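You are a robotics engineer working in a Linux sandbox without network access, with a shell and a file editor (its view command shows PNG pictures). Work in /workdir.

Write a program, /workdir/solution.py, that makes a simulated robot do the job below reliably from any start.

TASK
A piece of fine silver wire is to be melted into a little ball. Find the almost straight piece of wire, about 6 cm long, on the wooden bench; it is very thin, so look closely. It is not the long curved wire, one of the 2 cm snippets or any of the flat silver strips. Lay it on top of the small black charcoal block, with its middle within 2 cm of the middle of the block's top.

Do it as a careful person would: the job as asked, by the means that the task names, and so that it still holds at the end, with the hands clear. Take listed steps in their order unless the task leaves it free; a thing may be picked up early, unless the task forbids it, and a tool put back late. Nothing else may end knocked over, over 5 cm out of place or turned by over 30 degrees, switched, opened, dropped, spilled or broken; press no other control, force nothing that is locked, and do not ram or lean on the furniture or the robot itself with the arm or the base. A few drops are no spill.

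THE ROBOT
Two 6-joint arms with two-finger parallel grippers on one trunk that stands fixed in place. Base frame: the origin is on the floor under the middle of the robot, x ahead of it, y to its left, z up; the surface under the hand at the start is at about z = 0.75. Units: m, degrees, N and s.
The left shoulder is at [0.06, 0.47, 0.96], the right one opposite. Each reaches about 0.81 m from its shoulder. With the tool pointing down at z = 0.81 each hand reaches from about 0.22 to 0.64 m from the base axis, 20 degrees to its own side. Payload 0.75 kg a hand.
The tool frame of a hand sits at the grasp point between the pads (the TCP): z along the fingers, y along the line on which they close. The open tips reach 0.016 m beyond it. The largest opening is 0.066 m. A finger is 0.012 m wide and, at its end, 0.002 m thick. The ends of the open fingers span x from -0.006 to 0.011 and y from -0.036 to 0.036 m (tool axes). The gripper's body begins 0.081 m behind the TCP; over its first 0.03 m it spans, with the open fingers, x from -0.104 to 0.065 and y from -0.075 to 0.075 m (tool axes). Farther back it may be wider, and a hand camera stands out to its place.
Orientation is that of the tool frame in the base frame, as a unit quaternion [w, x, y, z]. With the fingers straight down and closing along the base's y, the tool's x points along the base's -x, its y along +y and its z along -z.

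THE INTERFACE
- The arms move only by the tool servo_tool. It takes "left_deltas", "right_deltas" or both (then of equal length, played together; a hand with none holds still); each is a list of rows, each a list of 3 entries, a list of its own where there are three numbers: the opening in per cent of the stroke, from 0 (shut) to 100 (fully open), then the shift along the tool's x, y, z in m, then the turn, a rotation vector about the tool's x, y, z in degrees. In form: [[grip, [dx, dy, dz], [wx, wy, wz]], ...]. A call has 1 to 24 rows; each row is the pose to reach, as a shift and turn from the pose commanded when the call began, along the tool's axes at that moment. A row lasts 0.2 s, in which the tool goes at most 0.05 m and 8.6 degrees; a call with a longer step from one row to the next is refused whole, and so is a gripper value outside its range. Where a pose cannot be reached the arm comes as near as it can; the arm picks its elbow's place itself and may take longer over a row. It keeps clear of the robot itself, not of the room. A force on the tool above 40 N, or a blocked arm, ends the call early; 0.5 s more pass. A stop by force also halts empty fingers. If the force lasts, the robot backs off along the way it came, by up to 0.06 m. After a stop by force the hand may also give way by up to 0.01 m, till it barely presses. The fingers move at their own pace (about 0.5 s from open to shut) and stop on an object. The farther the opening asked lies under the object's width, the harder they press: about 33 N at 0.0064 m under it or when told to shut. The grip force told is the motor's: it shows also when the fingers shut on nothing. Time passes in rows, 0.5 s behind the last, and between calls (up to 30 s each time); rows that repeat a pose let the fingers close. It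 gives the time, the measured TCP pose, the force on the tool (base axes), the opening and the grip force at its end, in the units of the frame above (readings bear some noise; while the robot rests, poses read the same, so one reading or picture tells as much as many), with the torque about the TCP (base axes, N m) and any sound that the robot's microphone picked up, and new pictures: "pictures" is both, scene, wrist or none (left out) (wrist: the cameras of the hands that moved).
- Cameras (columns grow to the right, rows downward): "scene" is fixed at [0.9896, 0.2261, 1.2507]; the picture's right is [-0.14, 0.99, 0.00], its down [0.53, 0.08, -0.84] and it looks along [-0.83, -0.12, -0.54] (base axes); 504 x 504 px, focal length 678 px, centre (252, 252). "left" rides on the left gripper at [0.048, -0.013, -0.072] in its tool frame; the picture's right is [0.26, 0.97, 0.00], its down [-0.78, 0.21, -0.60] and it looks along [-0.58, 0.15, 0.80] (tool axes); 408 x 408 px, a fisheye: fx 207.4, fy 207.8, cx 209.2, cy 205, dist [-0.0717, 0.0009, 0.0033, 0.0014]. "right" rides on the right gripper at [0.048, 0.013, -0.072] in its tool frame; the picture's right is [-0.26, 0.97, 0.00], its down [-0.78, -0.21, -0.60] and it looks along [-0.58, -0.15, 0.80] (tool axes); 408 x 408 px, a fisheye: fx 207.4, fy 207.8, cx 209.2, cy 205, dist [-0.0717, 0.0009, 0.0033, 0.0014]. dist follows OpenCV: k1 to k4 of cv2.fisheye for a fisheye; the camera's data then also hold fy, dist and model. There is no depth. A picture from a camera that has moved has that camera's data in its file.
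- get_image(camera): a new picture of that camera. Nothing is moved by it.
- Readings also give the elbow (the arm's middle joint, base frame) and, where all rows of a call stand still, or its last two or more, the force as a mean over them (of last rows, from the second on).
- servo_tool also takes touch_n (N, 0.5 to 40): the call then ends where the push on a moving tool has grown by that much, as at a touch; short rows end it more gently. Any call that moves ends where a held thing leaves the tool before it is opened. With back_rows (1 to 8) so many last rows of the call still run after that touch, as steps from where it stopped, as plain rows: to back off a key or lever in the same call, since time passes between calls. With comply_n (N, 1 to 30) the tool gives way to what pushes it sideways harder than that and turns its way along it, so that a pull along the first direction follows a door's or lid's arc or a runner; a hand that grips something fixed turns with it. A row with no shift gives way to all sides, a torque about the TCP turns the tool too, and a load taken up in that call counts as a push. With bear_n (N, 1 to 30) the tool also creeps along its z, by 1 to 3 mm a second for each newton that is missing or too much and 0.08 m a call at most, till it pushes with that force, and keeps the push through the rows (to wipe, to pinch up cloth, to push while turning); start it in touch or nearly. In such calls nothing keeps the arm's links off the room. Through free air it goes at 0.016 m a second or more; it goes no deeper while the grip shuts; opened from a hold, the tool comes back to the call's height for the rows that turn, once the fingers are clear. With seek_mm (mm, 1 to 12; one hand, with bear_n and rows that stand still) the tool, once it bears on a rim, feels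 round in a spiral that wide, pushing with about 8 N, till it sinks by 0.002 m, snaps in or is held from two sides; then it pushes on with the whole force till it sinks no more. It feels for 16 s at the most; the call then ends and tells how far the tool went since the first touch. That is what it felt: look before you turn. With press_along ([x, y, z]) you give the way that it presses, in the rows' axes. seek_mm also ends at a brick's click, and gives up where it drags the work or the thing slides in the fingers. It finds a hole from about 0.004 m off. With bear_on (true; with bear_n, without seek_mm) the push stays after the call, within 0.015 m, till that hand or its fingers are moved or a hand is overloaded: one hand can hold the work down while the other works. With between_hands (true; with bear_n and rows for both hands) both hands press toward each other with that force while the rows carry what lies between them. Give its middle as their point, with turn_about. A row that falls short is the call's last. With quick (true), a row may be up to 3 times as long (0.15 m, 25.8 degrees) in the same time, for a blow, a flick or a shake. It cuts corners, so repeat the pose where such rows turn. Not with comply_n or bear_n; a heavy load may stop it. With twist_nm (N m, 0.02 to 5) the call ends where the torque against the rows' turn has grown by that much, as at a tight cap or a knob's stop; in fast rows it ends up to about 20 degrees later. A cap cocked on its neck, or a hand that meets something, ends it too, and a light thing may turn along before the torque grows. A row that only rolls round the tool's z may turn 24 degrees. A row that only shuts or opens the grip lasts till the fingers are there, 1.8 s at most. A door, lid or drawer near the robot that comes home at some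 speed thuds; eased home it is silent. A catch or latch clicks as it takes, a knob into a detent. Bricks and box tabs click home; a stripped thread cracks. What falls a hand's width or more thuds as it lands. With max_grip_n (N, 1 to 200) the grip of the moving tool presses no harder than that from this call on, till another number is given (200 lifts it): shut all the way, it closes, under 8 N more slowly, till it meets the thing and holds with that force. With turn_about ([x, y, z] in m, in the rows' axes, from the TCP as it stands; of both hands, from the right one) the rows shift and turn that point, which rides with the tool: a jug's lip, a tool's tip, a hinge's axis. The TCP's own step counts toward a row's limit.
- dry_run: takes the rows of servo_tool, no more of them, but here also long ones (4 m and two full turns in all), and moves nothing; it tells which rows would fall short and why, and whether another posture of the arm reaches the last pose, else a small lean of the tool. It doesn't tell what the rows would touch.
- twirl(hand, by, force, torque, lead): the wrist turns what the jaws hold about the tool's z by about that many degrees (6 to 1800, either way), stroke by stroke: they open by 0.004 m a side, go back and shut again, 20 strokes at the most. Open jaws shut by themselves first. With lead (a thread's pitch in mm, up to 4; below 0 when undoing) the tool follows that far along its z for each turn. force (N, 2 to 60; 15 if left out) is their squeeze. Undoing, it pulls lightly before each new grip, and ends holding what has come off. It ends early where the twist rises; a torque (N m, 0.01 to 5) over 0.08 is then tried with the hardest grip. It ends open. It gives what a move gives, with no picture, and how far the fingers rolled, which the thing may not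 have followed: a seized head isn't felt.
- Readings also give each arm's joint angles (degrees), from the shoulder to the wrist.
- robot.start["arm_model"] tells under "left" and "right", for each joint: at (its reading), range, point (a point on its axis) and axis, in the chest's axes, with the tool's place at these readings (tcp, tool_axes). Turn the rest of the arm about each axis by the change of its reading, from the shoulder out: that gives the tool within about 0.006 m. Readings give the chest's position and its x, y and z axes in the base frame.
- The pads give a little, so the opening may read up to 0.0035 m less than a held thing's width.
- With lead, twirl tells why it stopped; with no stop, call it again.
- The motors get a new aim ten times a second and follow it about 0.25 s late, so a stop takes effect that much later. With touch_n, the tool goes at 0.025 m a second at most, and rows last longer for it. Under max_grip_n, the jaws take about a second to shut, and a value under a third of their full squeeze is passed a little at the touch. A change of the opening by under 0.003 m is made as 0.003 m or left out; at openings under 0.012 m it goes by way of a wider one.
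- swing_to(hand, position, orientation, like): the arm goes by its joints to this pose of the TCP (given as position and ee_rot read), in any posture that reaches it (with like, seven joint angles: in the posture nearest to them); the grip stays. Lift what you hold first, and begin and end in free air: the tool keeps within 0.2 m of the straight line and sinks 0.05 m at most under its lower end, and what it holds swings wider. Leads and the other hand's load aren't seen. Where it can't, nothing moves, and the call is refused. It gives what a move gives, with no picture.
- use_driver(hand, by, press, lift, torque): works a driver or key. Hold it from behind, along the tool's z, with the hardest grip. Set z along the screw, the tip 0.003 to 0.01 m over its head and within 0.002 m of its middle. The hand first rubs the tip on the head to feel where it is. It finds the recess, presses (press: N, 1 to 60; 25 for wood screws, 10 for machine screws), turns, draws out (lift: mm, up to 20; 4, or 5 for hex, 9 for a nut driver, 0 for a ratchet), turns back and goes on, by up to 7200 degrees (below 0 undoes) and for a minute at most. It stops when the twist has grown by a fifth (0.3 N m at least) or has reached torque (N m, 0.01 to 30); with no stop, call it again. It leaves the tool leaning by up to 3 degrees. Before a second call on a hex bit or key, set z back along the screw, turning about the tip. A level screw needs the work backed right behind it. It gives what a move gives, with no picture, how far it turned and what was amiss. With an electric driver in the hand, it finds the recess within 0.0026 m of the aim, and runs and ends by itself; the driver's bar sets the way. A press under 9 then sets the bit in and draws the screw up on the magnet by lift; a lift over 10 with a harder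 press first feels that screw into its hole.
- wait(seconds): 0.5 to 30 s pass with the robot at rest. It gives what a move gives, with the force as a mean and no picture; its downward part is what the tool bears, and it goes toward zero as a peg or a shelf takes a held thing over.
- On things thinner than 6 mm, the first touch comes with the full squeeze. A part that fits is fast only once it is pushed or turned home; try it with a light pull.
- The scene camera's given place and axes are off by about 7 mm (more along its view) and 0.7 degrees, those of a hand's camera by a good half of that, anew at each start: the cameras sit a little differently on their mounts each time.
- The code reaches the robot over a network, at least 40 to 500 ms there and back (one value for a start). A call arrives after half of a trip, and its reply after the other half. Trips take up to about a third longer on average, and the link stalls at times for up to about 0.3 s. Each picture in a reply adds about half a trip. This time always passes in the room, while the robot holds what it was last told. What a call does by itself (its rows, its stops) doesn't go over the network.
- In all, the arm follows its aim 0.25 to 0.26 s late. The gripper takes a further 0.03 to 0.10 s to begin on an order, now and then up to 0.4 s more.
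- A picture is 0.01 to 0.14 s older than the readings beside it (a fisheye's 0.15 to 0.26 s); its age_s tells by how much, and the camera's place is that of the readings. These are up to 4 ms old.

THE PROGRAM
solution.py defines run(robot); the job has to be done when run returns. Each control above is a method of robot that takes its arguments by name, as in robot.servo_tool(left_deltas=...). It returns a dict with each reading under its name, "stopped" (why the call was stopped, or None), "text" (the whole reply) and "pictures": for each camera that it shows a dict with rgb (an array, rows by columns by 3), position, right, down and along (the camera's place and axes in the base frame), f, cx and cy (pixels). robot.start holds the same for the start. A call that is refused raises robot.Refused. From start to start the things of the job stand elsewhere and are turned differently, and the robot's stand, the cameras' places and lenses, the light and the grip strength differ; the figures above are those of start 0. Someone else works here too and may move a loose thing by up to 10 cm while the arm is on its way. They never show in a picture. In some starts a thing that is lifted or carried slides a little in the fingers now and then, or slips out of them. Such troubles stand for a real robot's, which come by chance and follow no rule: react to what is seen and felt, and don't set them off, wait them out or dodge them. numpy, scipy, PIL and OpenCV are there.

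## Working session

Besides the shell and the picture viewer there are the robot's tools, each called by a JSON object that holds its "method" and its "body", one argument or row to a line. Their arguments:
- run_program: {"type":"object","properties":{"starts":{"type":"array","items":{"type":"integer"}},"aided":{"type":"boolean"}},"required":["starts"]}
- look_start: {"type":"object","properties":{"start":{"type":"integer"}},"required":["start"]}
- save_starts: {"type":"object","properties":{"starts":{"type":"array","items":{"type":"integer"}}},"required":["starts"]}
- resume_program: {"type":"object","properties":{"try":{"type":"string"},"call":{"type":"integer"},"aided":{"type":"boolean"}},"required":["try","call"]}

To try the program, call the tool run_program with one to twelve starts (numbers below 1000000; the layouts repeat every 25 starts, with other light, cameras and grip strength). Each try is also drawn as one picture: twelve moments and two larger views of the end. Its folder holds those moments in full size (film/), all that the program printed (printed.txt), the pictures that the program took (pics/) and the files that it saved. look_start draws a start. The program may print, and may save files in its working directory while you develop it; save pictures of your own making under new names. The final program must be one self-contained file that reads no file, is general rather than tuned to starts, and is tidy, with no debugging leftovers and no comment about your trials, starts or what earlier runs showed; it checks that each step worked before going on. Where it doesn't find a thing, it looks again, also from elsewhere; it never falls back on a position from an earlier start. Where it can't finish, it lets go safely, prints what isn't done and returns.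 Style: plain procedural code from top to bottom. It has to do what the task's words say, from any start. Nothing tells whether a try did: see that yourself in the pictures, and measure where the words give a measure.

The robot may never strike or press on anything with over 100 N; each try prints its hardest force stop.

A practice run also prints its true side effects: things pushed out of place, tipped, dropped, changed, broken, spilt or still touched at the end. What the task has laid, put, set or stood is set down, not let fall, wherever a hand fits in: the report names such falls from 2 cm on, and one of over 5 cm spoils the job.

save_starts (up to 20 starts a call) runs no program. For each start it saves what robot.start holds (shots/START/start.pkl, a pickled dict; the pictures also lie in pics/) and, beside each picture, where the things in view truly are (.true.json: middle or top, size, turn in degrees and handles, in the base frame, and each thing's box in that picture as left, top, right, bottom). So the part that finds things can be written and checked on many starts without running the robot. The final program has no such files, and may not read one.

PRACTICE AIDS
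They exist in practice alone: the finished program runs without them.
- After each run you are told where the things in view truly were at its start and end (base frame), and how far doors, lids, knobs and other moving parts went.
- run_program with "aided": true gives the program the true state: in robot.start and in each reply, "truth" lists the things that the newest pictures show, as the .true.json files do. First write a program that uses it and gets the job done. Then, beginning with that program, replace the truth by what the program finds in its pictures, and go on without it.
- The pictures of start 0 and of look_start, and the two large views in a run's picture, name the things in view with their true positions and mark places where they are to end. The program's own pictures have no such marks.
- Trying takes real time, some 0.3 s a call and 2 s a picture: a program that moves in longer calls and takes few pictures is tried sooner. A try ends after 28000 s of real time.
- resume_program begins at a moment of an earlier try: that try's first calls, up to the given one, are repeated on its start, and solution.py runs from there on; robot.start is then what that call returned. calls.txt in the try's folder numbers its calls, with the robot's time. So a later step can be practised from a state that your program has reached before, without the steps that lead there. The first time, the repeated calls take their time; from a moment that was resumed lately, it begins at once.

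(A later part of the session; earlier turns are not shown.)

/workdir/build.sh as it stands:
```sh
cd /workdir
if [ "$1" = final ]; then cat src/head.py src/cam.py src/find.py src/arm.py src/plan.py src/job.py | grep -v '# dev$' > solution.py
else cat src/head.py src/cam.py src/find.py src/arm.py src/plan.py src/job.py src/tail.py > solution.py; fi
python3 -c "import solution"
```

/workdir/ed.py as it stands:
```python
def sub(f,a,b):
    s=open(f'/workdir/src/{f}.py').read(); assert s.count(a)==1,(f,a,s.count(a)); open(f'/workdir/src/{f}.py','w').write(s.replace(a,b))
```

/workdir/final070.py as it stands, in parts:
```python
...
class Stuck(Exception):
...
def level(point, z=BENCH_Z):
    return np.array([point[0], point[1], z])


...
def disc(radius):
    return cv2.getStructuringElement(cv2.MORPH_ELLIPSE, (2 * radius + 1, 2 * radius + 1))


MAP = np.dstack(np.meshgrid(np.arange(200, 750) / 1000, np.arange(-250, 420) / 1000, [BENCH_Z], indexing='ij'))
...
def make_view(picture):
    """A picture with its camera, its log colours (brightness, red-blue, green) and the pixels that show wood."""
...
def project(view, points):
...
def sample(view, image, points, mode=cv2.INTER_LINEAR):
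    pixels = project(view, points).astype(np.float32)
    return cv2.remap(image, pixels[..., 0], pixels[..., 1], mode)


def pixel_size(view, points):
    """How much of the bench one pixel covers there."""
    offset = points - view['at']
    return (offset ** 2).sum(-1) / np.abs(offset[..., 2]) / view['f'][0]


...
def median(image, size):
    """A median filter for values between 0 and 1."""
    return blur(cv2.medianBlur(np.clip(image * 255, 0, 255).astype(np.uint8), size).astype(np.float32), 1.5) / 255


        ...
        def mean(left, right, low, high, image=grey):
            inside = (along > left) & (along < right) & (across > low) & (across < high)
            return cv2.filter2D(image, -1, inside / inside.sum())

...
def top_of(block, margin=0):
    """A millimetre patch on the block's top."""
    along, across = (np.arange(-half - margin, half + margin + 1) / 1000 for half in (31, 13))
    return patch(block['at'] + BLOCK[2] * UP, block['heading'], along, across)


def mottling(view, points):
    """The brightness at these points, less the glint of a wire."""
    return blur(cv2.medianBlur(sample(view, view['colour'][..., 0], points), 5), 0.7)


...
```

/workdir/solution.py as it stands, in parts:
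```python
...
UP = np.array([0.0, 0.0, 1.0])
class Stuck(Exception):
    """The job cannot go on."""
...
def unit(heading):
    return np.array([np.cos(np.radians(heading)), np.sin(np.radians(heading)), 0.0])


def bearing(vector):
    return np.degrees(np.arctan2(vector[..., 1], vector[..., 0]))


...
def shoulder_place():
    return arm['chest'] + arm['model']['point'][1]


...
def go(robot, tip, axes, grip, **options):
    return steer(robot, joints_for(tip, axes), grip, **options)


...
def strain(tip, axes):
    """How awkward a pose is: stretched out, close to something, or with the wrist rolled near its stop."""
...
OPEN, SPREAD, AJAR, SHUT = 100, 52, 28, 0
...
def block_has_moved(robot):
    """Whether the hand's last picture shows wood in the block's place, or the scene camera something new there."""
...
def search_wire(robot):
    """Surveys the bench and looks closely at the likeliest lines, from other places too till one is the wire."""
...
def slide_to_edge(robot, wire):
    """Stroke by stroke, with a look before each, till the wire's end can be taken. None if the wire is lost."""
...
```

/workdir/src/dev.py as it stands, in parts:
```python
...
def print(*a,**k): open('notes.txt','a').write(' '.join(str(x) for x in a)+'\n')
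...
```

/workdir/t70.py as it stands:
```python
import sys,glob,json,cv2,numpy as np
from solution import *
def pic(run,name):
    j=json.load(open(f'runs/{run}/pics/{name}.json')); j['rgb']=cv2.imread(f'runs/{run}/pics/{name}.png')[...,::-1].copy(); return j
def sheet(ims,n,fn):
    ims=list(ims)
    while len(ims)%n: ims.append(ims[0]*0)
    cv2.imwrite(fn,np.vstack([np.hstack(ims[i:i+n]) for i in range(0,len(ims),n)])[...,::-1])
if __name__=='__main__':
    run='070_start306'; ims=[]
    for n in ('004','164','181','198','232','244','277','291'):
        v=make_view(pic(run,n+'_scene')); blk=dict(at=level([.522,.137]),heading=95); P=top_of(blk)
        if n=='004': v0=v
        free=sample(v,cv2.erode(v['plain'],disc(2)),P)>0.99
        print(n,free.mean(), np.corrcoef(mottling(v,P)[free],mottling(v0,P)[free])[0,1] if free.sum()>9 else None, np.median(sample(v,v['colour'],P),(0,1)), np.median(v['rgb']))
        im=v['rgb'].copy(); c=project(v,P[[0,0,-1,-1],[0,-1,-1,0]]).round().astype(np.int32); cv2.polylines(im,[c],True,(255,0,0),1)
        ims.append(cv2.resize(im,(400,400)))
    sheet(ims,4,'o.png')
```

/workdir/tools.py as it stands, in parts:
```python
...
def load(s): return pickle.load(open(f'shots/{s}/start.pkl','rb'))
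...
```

View /workdir/o.png

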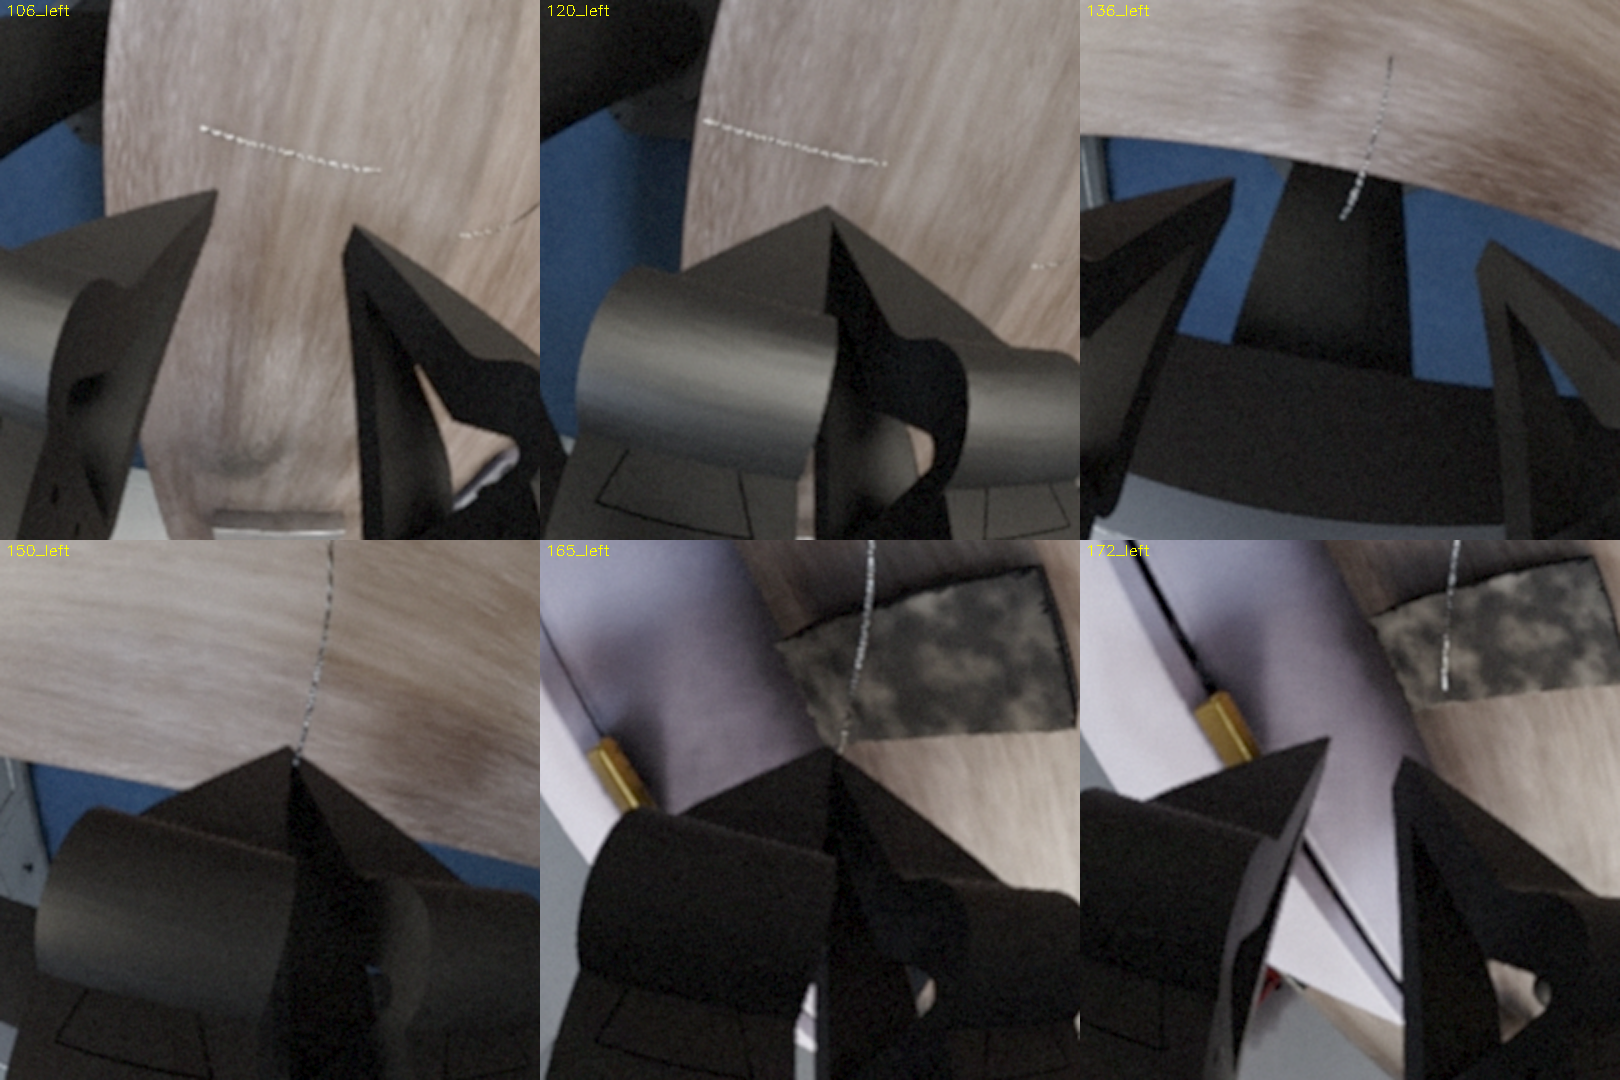

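```bash
cd /workdir; cat t53.py; for r in runs/06[789]_start*; do echo "== $r"; grep -A12 'lay strain' $r/notes.txt | tail -n 13 | grep '^tool\|^down\|^loose\|^laid\|block seen' | cut -c1-130 | head -6; done 2>/dev/null | awk '/^==/{printf "\n%s ",substr($2,6);next} /^tool/{printf "| %s %s %s ",$1,$2,$3;next} /block seen/{printf "| seen %s %s%s ",$3,$4,$5;next} /^down/{printf "| down %s%s%s w %s%s%s %s ",$2,$3,$4,$5,$6,$7,$8;next} /^loose/{printf "| loose %s%s%s ",$3,$4,$5;next} /^laid/{printf "| laid %s %s%s w %s%s%s %s b %s%s",$2,$3,$4,$6,$7,$8,$9,$11,$12}'
```

```text
import glob,re,numpy as np
for f in sorted(glob.glob('runs/06*_start*/notes.txt')):
    lines=open(f).read().split('\n'); off=None; out=[]
    for i,l in enumerate(lines):
        m=re.search(r'look2* \[(-?\d+), (-?\d+)\] (-?\d+).*truth \(\[(-?\d+), (-?\d+), (-?\d+)\], (-?[\d.]+)',l)
        if m:
            g=[float(x) for x in m.groups()]; off=np.array([g[0]-g[3],g[1]-g[4]]); h=g[2]
        m=re.search(r'in hand ([\d.]+) change \[(-?\d+), (-?\d+), (-?\d+)\] (-?\d+) at \[(-?\d+), (-?\d+), (-?\d+)\] \(\[(-?\d+), (-?\d+), (-?\d+)\]',l)
        if m and off is not None:
            g=[float(x) for x in m.groups()]
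            if g[5]<400:
                e=np.array([g[5]-g[8],g[6]-g[9]])-off
                out.append('s%.2f est %3d prior %3d | lat %3d prior %3d'%(g[0],e[0],e[0]-g[1],e[1],e[1]+g[2]*-1))
            else: out.append('2nd s%.2f ch %d %d %d'%tuple(g[:4]))
        m=re.search(r'laid.*\(\[(-?\d+), (-?\d+), (-?\d+)\].*\) \[(-?\d+), (-?\d+)',l)
        if m:
            g=[float(x) for x in m.groups()]; fin='final %.0f'%np.hypot(g[0]-g[3],g[1]-g[4])
            if fin not in out: out.append(fin)
    if out: print(f.split('/')[1],' ; '.join(out))

067_start200 | seen 0.79 [1,-2, | tool 44 24 | down [0,0,0] w ([505,61,782], 9.0, | loose ([506,61,770], | laid 0.81 [4,3, w ([506,61,770], 6.0, b [501,56,| seen 0.76 [0,1, 
067_start201 | seen 0.91 [0,0, | tool -2 21 | down [1,0,0] w ([572,171,780], -173.0, | loose ([572,166,770], | laid 0.64 [4,-1, w ([573,166,770], 160.0, b [568,169,| seen 0.93 [0,0, 
067_start202 | seen 0.89 [0,0, | tool -14 26 | down [1,0,-2] w ([490,13,781], 150.0, | loose ([490,11,770], | laid 0.56 [1,-3, w ([490,11,770], 140.0, b [488,17,| seen 0.85 [0,0, 
067_start203 | seen 0.90 [0,0, | tool -114 34 | down [1,-1,1] w ([617,91,782], 54.0, | loose ([620,90,770], | laid 0.44 [6,-9, w ([620,90,770], 60.0, b [613,98,| seen 0.85 [0,0, 
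067_start204 | seen 0.78 [0,0, | tool 11 23 | down [1,1,1] w ([599,200,785], 173.0, | loose ([600,200,770], | laid 0.77 [4,3, w ([600,200,770], 172.0, b [593,199,| seen 0.83 [0,1, 
067_start205 | seen 0.85 [0,0, | tool -28 23 | down [-1,1,-1] w ([529,84,781], 151.0, | loose ([530,84,770], | laid 0.37 [10,-3, w ([530,84,770], 127.0, b [529,84,| seen 0.87 [0,0, 
067_start206 | seen 0.91 [0,0, | tool -99 21 | down [1,0,-1] w ([524,151,779], -67.0, | loose ([523,151,770], | laid 0.40 [3,11, w ([523,151,770], -66.0, b [522,137,| seen 0.94 [0,0, 
067_start207 | seen 0.87 [0,0, | tool -153 21 | down [1,1,-2] w ([497,161,779], 11.0, | loose ([496,160,770], | laid 0.61 [-2,-1, w ([495,161,770], 7.0, b [495,158,| seen 0.90 [0,0, 
067_start208 | seen 0.78 [1,0, | tool 60 36 | down [0,-1,1] w ([609,96,784], 26.0, | loose ([612,94,770], | laid 0.57 [4,-3, w ([612,94,770], 20.0, b [606,94,| seen 0.81 [-1,1, 
067_start209 | seen 0.66 [2,-5, | tool -149 36 | down [0,1,-1] w ([556,34,779], -113.0, | loose ([560,31,769], | laid 0.29 [-2,-6, w ([560,31,769], -133.0, b [553,39,| seen 0.86 [-2,6, 
067_start210 | seen 0.92 [0,0, | tool -93 20 | down [-1,0,0] w ([535,134,780], -61.0, | loose ([535,133,770], | laid 0.29 [0,-5, w ([535,133,770], -62.0, b [537,136,| seen 0.96 [0,0, 
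067_start211 
068_start212 | seen 0.92 [0,0, | tool -126 22 | down [0,0,-2] w ([457,108,780], 38.0, | loose ([457,107,771], | laid 0.75 [2,0, w ([457,107,771], 35.0, b [457,107,| seen 0.94 [0,0, 
068_start213 | seen 0.79 [0,0, | tool 5 29 | down [1,0,-2] w ([628,171,784], 167.0, | loose ([630,171,770], | laid 0.22 [7,-3, w ([630,171,770], -161.0, b [629,174,| seen 0.89 [0,1, 
068_start214 | seen 0.88 [0,0, | tool -8 22 | down [0,0,-1] w ([560,159,783], 156.0, | loose ([560,159,770], | laid 0.55 [0,2, w ([559,159,770], 158.0, b [556,162,| seen 0.85 [0,0, 
068_start215 | seen 0.85 [0,0, | tool -35 21 | down [0,1,1] w ([490,149,783], 129.0, | loose ([490,149,770], | laid 0.57 [3,0, w ([490,149,770], 129.0, b [486,152,| seen 0.83 [0,0, 
068_start216 | seen 0.79 [0,0, | tool -52 24 | down [-1,0,-2] w ([513,166,782], 111.0, | loose ([513,165,770], | laid 0.56 [2,-1, w ([513,165,770], 113.0, b [509,169,| seen 0.89 [-2,-1, 
068_start217 | seen 0.80 [0,1, | tool 101 35 | down [2,0,0] w ([619,195,781], -99.0, | loose ([619,194,775], | laid 0.71 [6,-5, w ([622,194,770], -99.0, b [614,194,| seen 0.70 [0,-1, 
068_start218 | seen 0.90 [0,1, | tool -117 40 | down [1,1,-2] w ([620,156,780], 52.0, | loose ([621,156,777], | laid 0.40 [-3,-6, w ([624,154,770], 103.0, b [620,153,| seen 0.90 [-1,0, 
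068_start219 | seen 0.86 [0,0, | tool -116 21 | down [0,0,-2] w ([535,104,780], 53.0, | loose ([536,105,770], | laid 0.32 [2,3, w ([536,105,770], 54.0, b [534,103,| seen 0.88 [0,0, 
068_start220 | seen 0.93 [0,0, | tool -94 24 | down [1,1,1] w ([558,110,783], -96.0, | loose ([560,108,770], | laid 0.45 [1,-2, w ([560,108,770], -109.0, b [558,109,| seen 0.95 [0,0, 
068_start221 | seen 0.77 [0,0, | tool 36 22 | down [2,0,0] w ([495,112,783], -129.0, | loose ([497,109,770], | laid 0.67 [2,2, w ([497,109,770], -180.0, b [496,111,| seen 0.85 [0,0, 
068_start222 
068_start223 | seen 0.84 [0,0, | tool -104 32 | down [0,1,0] w ([592,114,782], 66.0, | loose ([601,113,770], | laid 0.48 [7,-6, w ([601,113,770], 119.0, b [593,112,| seen 0.90 [0,0, 
069_start224 | seen 0.81 [0,0, | tool -68 23 | down [0,0,-1] w ([498,30,782], 96.0, | loose ([497,29,770], | laid 0.67 [2,1, w ([497,29,770], 98.0, b [496,32,| seen 0.87 [0,0, 
069_start234 | seen 0.89 [1,0, | tool -141 38 | down [0,-1,0] w ([599,78,778], -147.0, | loose ([601,76,770], | laid 0.50 [3,-3, w ([601,76,770], -152.0, b [595,82,| seen 0.93 [-1,0, 
069_start235 | seen 0.92 [0,0, | tool -99 23 | down [-1,0,1] w ([536,141,779], 67.0, | loose ([538,141,770], | laid 0.49 [-1,3, w ([538,141,770], 118.0, b [537,136,| seen 0.95 [0,0, 
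069_start236 | seen 0.88 [0,0, | tool 24 35 | down [1,1,0] w ([582,55,781], 32.0, | loose ([582,56,770], | laid 0.82 [1,3, w ([582,56,770], 37.0, b [578,56,| seen 0.89 [0,0, 
069_start237 | seen 0.93 [0,0, | tool -125 16 | down [-2,0,0] w ([454,105,779], 38.0, | loose ([454,105,771], | laid 0.40 [-2,-2, w ([454,105,771], 38.0, b [457,107,| seen 0.95 [0,0, 
069_start242 | seen 0.84 [0,0, | tool 81 34 | down [1,0,-2] w ([622,192,779], -118.0, | loose ([625,192,770], | laid 0.57 [6,3, w ([624,193,770], -124.0, b [613,195,| seen 0.86 [-1,1, 
069_start243 | seen 0.88 [0,0, | tool -118 40 | down [0,0,2] w ([621,155,782], 51.0, | loose ([623,153,770], | laid 0.45 [-1,2, w ([623,153,770], 101.0, b [620,153,| seen 0.88 [0,0, 
069_start247 | seen 0.83 [-3,-2, | tool -36 20 | down [-1,0,-1] w ([462,131,779], -70.0, | loose ([463,131,770], | laid 0.34 [2,0, w ([463,131,770], -71.0, b [456,130,| seen 0.84 [1,1, 
069_start272 | seen 0.77 [1,1, | tool -42 22 | down [0,0,0] w ([462,134,780], -45.0, | loose ([462,132,770], | laid 0.68 [0,-2, w ([462,132,770], -67.0, b [458,131,| seen 0.77 [-1,-1, 
```

```bash
cd /workdir; python3 - <<'EOF'
import json,glob,os
for f in sorted(glob.glob('runs/070_start309/pics/*_left.json')):
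    j=json.load(open(f)); n=int(os.path.basename(f)[:3])
    if 440<n<535: print(n,j['position'],end='; ')
EOF
```

```text
441 [0.5978, 0.1676, 0.8834]; 446 [0.3628, 0.0871, 1.0297]; 450 [0.508, 0.1573, 1.0099]; 454 [0.4307, 0.2544, 1.0381]; 458 [0.4749, 0.1752, 0.9405]; 462 [0.4213, 0.0971, 0.9459]; 467 [0.3307, 0.0263, 0.9425]; 471 [0.3689, 0.157, 0.9284]; 476 [0.335, 0.1683, 0.9641]; 484 [0.2471, 0.0072, 0.8681]; 486 [0.2706, 0.0051, 0.8742]; 488 [0.2492, 0.0025, 0.8785]; 491 [0.2653, -0.0337, 0.8807]; 493 [0.2679, -0.0244, 0.8811]; 496 [0.2657, -0.0012, 0.8807]; 498 [0.2671, -0.0224, 0.8881]; 505 [0.5522, 0.1918, 0.8789]; 507 [0.5495, 0.2184, 0.8674]; 509 [0.5501, 0.2179, 0.8725]; 511 [0.5513, 0.1963, 0.8822]; 516 [0.4255, 0.0695, 0.8652]; 518 [0.4345, 0.0654, 0.8762]; 520 [0.436, 0.088, 0.8755]; 522 [0.4335, 0.0673, 0.8826]; 527 [0.3604, 0.0627, 1.0261]; 531 [0.4903, 0.1357, 1.0014]; 
```

```bash
cd /workdir; cat > e72.py <<'EOF'
from ed import sub
sub('cam', """    seen = (seen & (pixel_size(view, MAP) < 0.0035)).astype(np.float32)
""", """    coarsest = 0.008 if view['dist'] is None else 0.0035
    seen = (seen & (pixel_size(view, MAP) < coarsest)).astype(np.float32)
""")
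EOF
python3 e72.py; ls runs/070_start309/pics/*_left.png | xargs -n1 basename | tr '\n' ' ' | cut -c1-1200; cat > t73.py <<'EOF'
from t70 import *
run=sys.argv[1]; ims=[]
for n in sys.argv[2:]:
    p=pic(run,n+'_left'); im=cv2.resize(p['rgb'][20:290,70:340],(540,540),interpolation=cv2.INTER_CUBIC); im=(255*(im/255)**0.7).astype('u1'); cv2.putText(im,n,(5,15),0,0.5,(255,255,0)); ims.append(im); print(n,p['position'])
sheet(ims,3,'o.png')
EOF
python3 t73.py 070_start309 $(ls runs/070_start309/pics/*_left.png | xargs -n1 basename | cut -c1-3 | awk '$1<=441' | tail -6)
cat > t74.py <<'EOF'
# alarms of the scene check in logged runs
import pickle,glob,re,sys,numpy as np
for f in sorted(glob.glob('runs/06*_start*/notes.txt')):
    al=[l.strip() for l in open(f) if 'wood in the place' in l or (l.startswith('  block free') and float(l.split()[2])>0.75 and float(l.split()[4])<0.6)]
    if al: print(f,al,[l.split('block')[1][:18] for l in open(f) if l.startswith('survey')])
EOF
python3 t74.py
```

```text
000_left.png 005_left.png 009_left.png 014_left.png 018_left.png 023_left.png 028_left.png 033_left.png 037_left.png 042_left.png 050_left.png 052_left.png 054_left.png 057_left.png 061_left.png 063_left.png 066_left.png 068_left.png 072_left.png 074_left.png 077_left.png 079_left.png 085_left.png 088_left.png 090_left.png 097_left.png 109_left.png 112_left.png 124_left.png 127_left.png 129_left.png 143_left.png 146_left.png 148_left.png 150_left.png 153_left.png 155_left.png 157_left.png 170_left.png 172_left.png 175_left.png 177_left.png 179_left.png 193_left.png 195_left.png 208_left.png 223_left.png 238_left.png 247_left.png 249_left.png 252_left.png 268_left.png 283_left.png 305_left.png 307_left.png 321_left.png 338_left.png 352_left.png 366_left.png 379_left.png 395_left.png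 412_left.png 414_left.png 423_left.png 430_left.png 441_left.png 446_left.png 450_left.png 454_left.png 458_left.png 462_left.png 467_left.png 471_left.png 476_left.png 484_left.png 486_left.png 488_left.png 491_left.png 493_left.png 496_left.png 498_left.png 505_left.png 507_left.png 509_left.png 511_left.png 516_left.png 518_left.png 520_left.png 522_left.png 527_left.png 531_left.png 536_left.png 540_
395 [0.2836, 0.0033, 0.8759]
412 [0.3245, -0.0221, 0.8627]
414 [0.3151, -0.0199, 0.8643]
423 [0.3541, -0.0139, 0.8683]
430 [0.5725, 0.1425, 0.8345]
441 [0.5978, 0.1676, 0.8834]
runs/065_start72/notes.txt ['block free 0.97 same 0.11'] [' [458, 135, 750] -', ' [472, 77, 750] -5', ' [474, 77, 750] -5', ' [473, 77, 750] -5']
runs/067_start209/notes.txt ['block free 0.77 same -0.04'] [' [598, 87, 750] 0 ', ' [556, 44, 750] 0 ']
runs/068_start220/notes.txt ['block free 0.80 same -0.22'] [' [560, 103, 750] -', ' [556, 105, 750] -']
```

View /workdir/o.png

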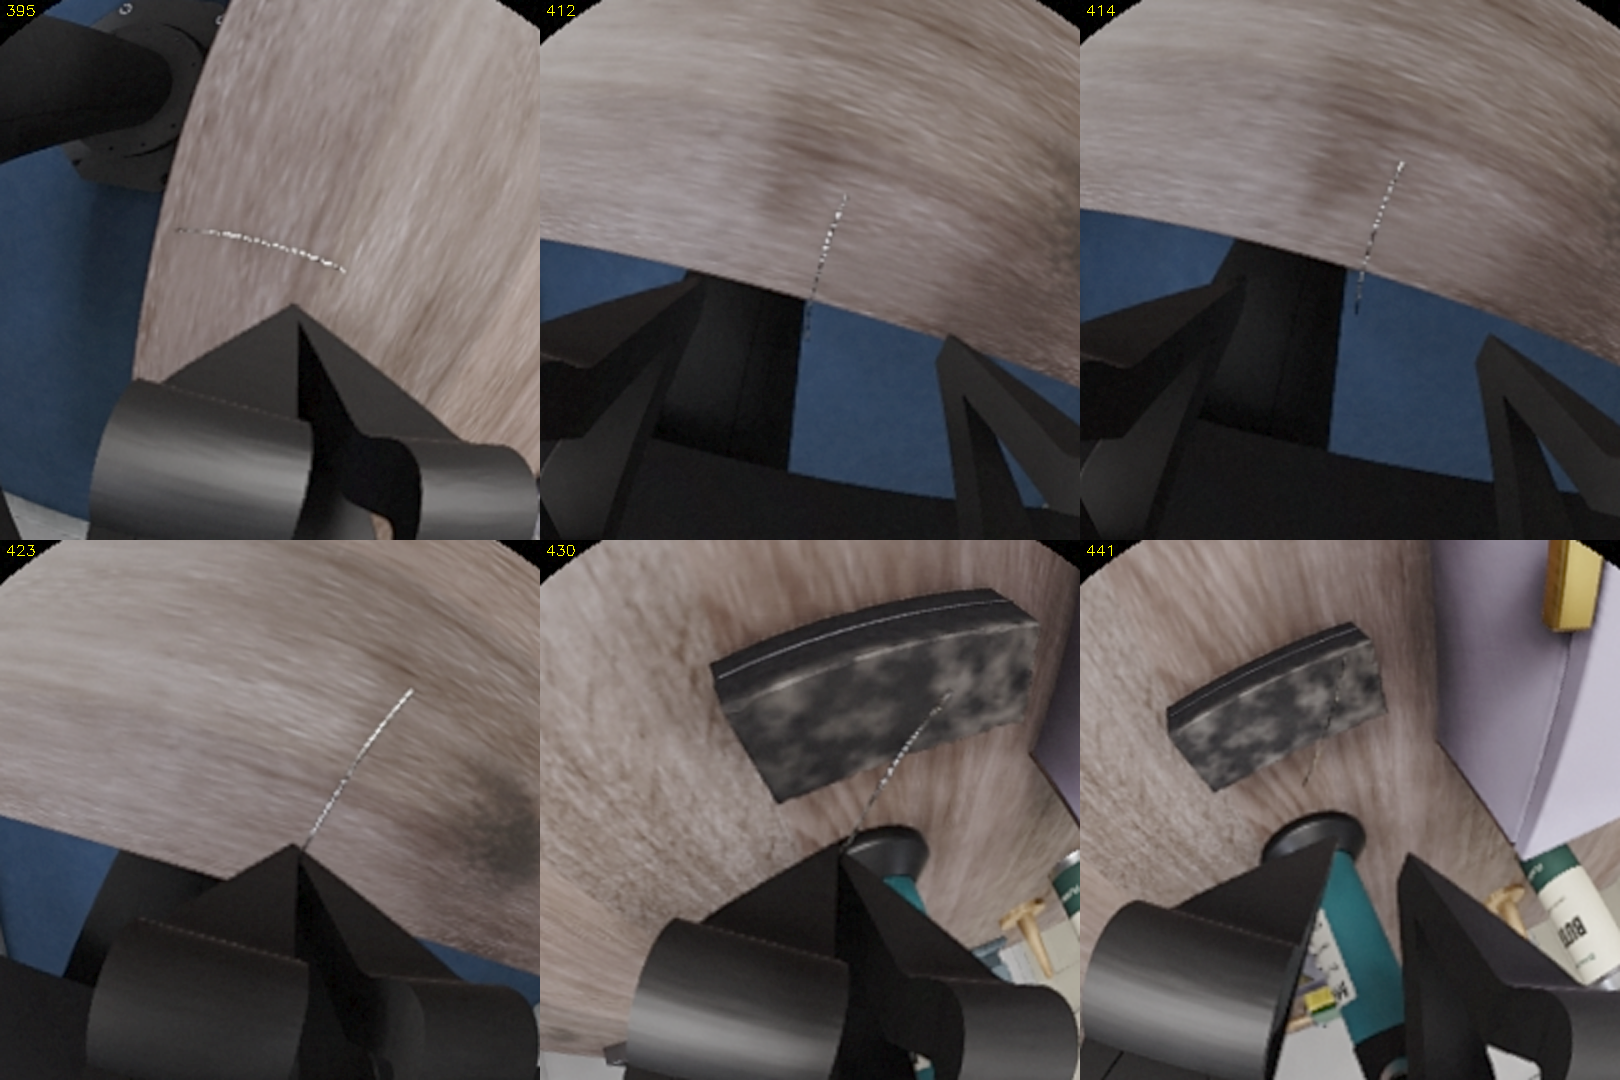

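```bash
cd /workdir; cat > t75.py <<'EOF'
from t70 import *
import os
ims=[]
for run,at,h in (('065_start72',[.458,.135],-45),('067_start209',[.598,.087],0),('068_start220',[.560,.103],-80),('070_start306',[.522,.144],95)):
    if run[:3]!='070':
        l=[l for l in open(f'runs/{run}/notes.txt') if l.startswith('survey')][0]; h=float(l.split(']')[1].split()[0])
    fs=[os.path.basename(f)[:-4] for f in sorted(glob.glob(f'runs/{run}/pics/*_scene.png'))][1:]
    v0=make_view(pic(run,fs[0])); P=top_of(dict(at=level(at),heading=h)); k=0
    for n in fs[1:]:
        v=make_view(pic(run,n)); free=sample(v,cv2.erode(v['plain'],disc(2)),P)>0.99
        if free.mean()>0.7:
            c=np.corrcoef(mottling(v,P)[free],mottling(v0,P)[free])[0,1]
            if c<0.6:
                col=sample(v,v['colour'],P)[free]
                print(run,n,'%.2f %.2f'%(free.mean(),c),np.round(np.median(col,0),2),np.round(np.percentile(col[:,1],[10,90]),2))
                if not k:
                    im=v['rgb'].copy(); cv2.polylines(im,[project(v,P[[0,0,-1,-1],[0,-1,-1,0]]).round().astype(np.int32)],True,(255,0,0),1); ims.append(cv2.resize(im,(400,400)))
                k+=1
                if k>2: break
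sheet(ims,4,'o.png')
EOF
python3 t75.py
```

```text
065_start72 135_scene 0.77 0.21 [0.09 0.02 0.  ] [-0.05  0.03]
065_start72 221_scene 0.87 0.12 [0.09 0.02 0.  ] [-0.01  0.03]
065_start72 253_scene 0.90 0.11 [0.11 0.02 0.  ] [0.01 0.04]
067_start209 346_scene 0.77 -0.05 [ 0.02  0.01 -0.01] [-0.07  0.08]
067_start209 389_scene 0.77 -0.03 [ 0.02  0.01 -0.01] [-0.07  0.08]
067_start209 404_scene 0.77 -0.05 [ 0.02  0.   -0.01] [-0.07  0.08]
068_start220 084_scene 0.76 -0.37 [-0.35 -0.08  0.  ] [-0.1  -0.06]
068_start220 132_scene 0.75 -0.39 [-0.35 -0.08  0.  ] [-0.1  -0.05]
068_start220 216_scene 0.73 -0.39 [-0.34 -0.09  0.  ] [-0.1  -0.06]
070_start306 198_scene 1.00 0.11 [-0.64 -0.24  0.03] [-0.25 -0.23]
070_start306 244_scene 1.00 0.01 [-0.67 -0.25  0.03] [-0.26 -0.23]
070_start306 291_scene 1.00 0.09 [-0.65 -0.24  0.03] [-0.25 -0.23]
```

View /workdir/o.png

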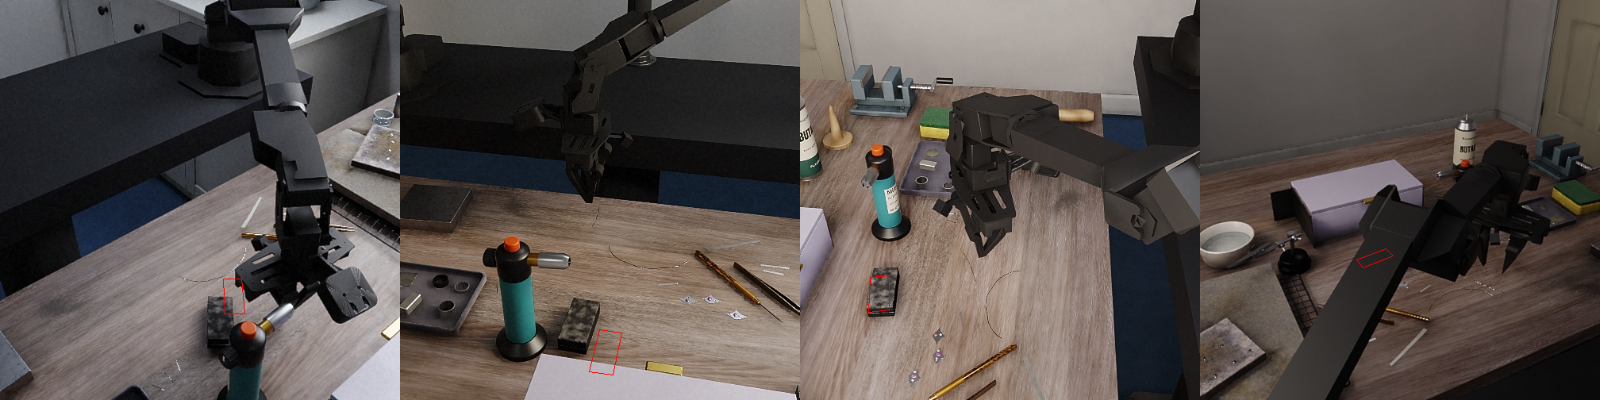

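```bash
cd /workdir; cat > e73.py <<'EOF'
from ed import sub
sub('job', """    free = sample(view, cv2.erode(view['plain'], disc(2)), points) > 0.99
""", """    free = sample(view, cv2.erode(view['plain'], disc(2)), points) > 0.99
    free &= sample(view, view['colour'][..., 1], points) > -0.15  # the grey arm may be in the way
""")
sub('job', "def slide_to_edge(robot, wire):", "def slide_to_edge(robot, wire, watch_block):")
sub('job', "if idle > 7 or block_has_moved(robot):", "if idle > 7 or (watch_block and block_has_moved(robot)):")
sub('job', """    for _ in range(6):
        wire = slide_to_edge(robot, wire or search_wire(robot))
""", """    for attempt in range(8):
        wire = slide_to_edge(robot, wire or search_wire(robot), attempt < 3)
""")
sub('job', "raise Stuck('the wire did not stay in the fingers')", "raise Stuck('every attempt to slide, pick up and lay the wire has failed')")
sub('job', """    for shift in (0.005, -0.02, 0.02):
        place = tip + shift * unit(laid['heading'] + 180) + abs(shift) * UP
        if strain(place, axes) < strain(tip, axes) + 3 and go(robot, place, axes, AJAR, hold=2):
""", """    back, inward = unit(laid['heading'] + 180), unit(bearing(shoulder_place() - tip))
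    for place in tip + [0.005 * (back + UP), 0.02 * (UP - back), 0.02 * (UP + back), 0.02 * inward + 0.005 * UP]:
        if strain(place, axes) < strain(tip, axes) + 3 and go(robot, place, axes, AJAR, hold=2):
""")
sub('job', "from up to three places", "from up to four places")
sub('job', "EVERYWHERE), laid, 0.012, 35)", "EVERYWHERE), laid, 0.015, 55)")
sub('job', "< 0.018:\n                return True", "< 0.019:\n                return True")
EOF
python3 e73.py; sh build.sh; grep -n "def lies_on_block" -A 18 solution.py
```

```text
1456:def lies_on_block(robot, laid):
1457-    """Looks at the block's top from up to four places, till the wire is seen near its middle."""
1458-    (tip, axes), views = tip_pose(), []
1459-    back, inward = unit(laid['heading'] + 180), unit(bearing(shoulder_place() - tip))
1460-    for place in tip + [0.005 * (back + UP), 0.02 * (UP - back), 0.02 * (UP + back), 0.02 * inward + 0.005 * UP]:
1461-        if strain(place, axes) < strain(tip, axes) + 3 and go(robot, place, axes, AJAR, hold=2):
1462-            views.append(look(robot))
1463-            wires = [measure_wire(lines_in(some, NOWHERE, EVERYWHERE), laid, 0.015, 55) for some in (views, views[-1:])]
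1464-            wire = max(wires, key=lambda wire: wire['score'])
1465-            note('laid %.2f' % wire['score'], mm(wire['at'] - laid['at']), wire_truth(), block_truth())  # dev
1466-            block = recognise_block(views[-1], bench['block'])
1467-            if block and wire['score'] > 0.3 and np.linalg.norm((wire['at'] - block['at'])[:2]) < 0.019:
1468-                return True
1469-    return False
1470-
1471-
1472-def do_job(robot):
1473-    get_ready(robot)
1474-    wire = None
```

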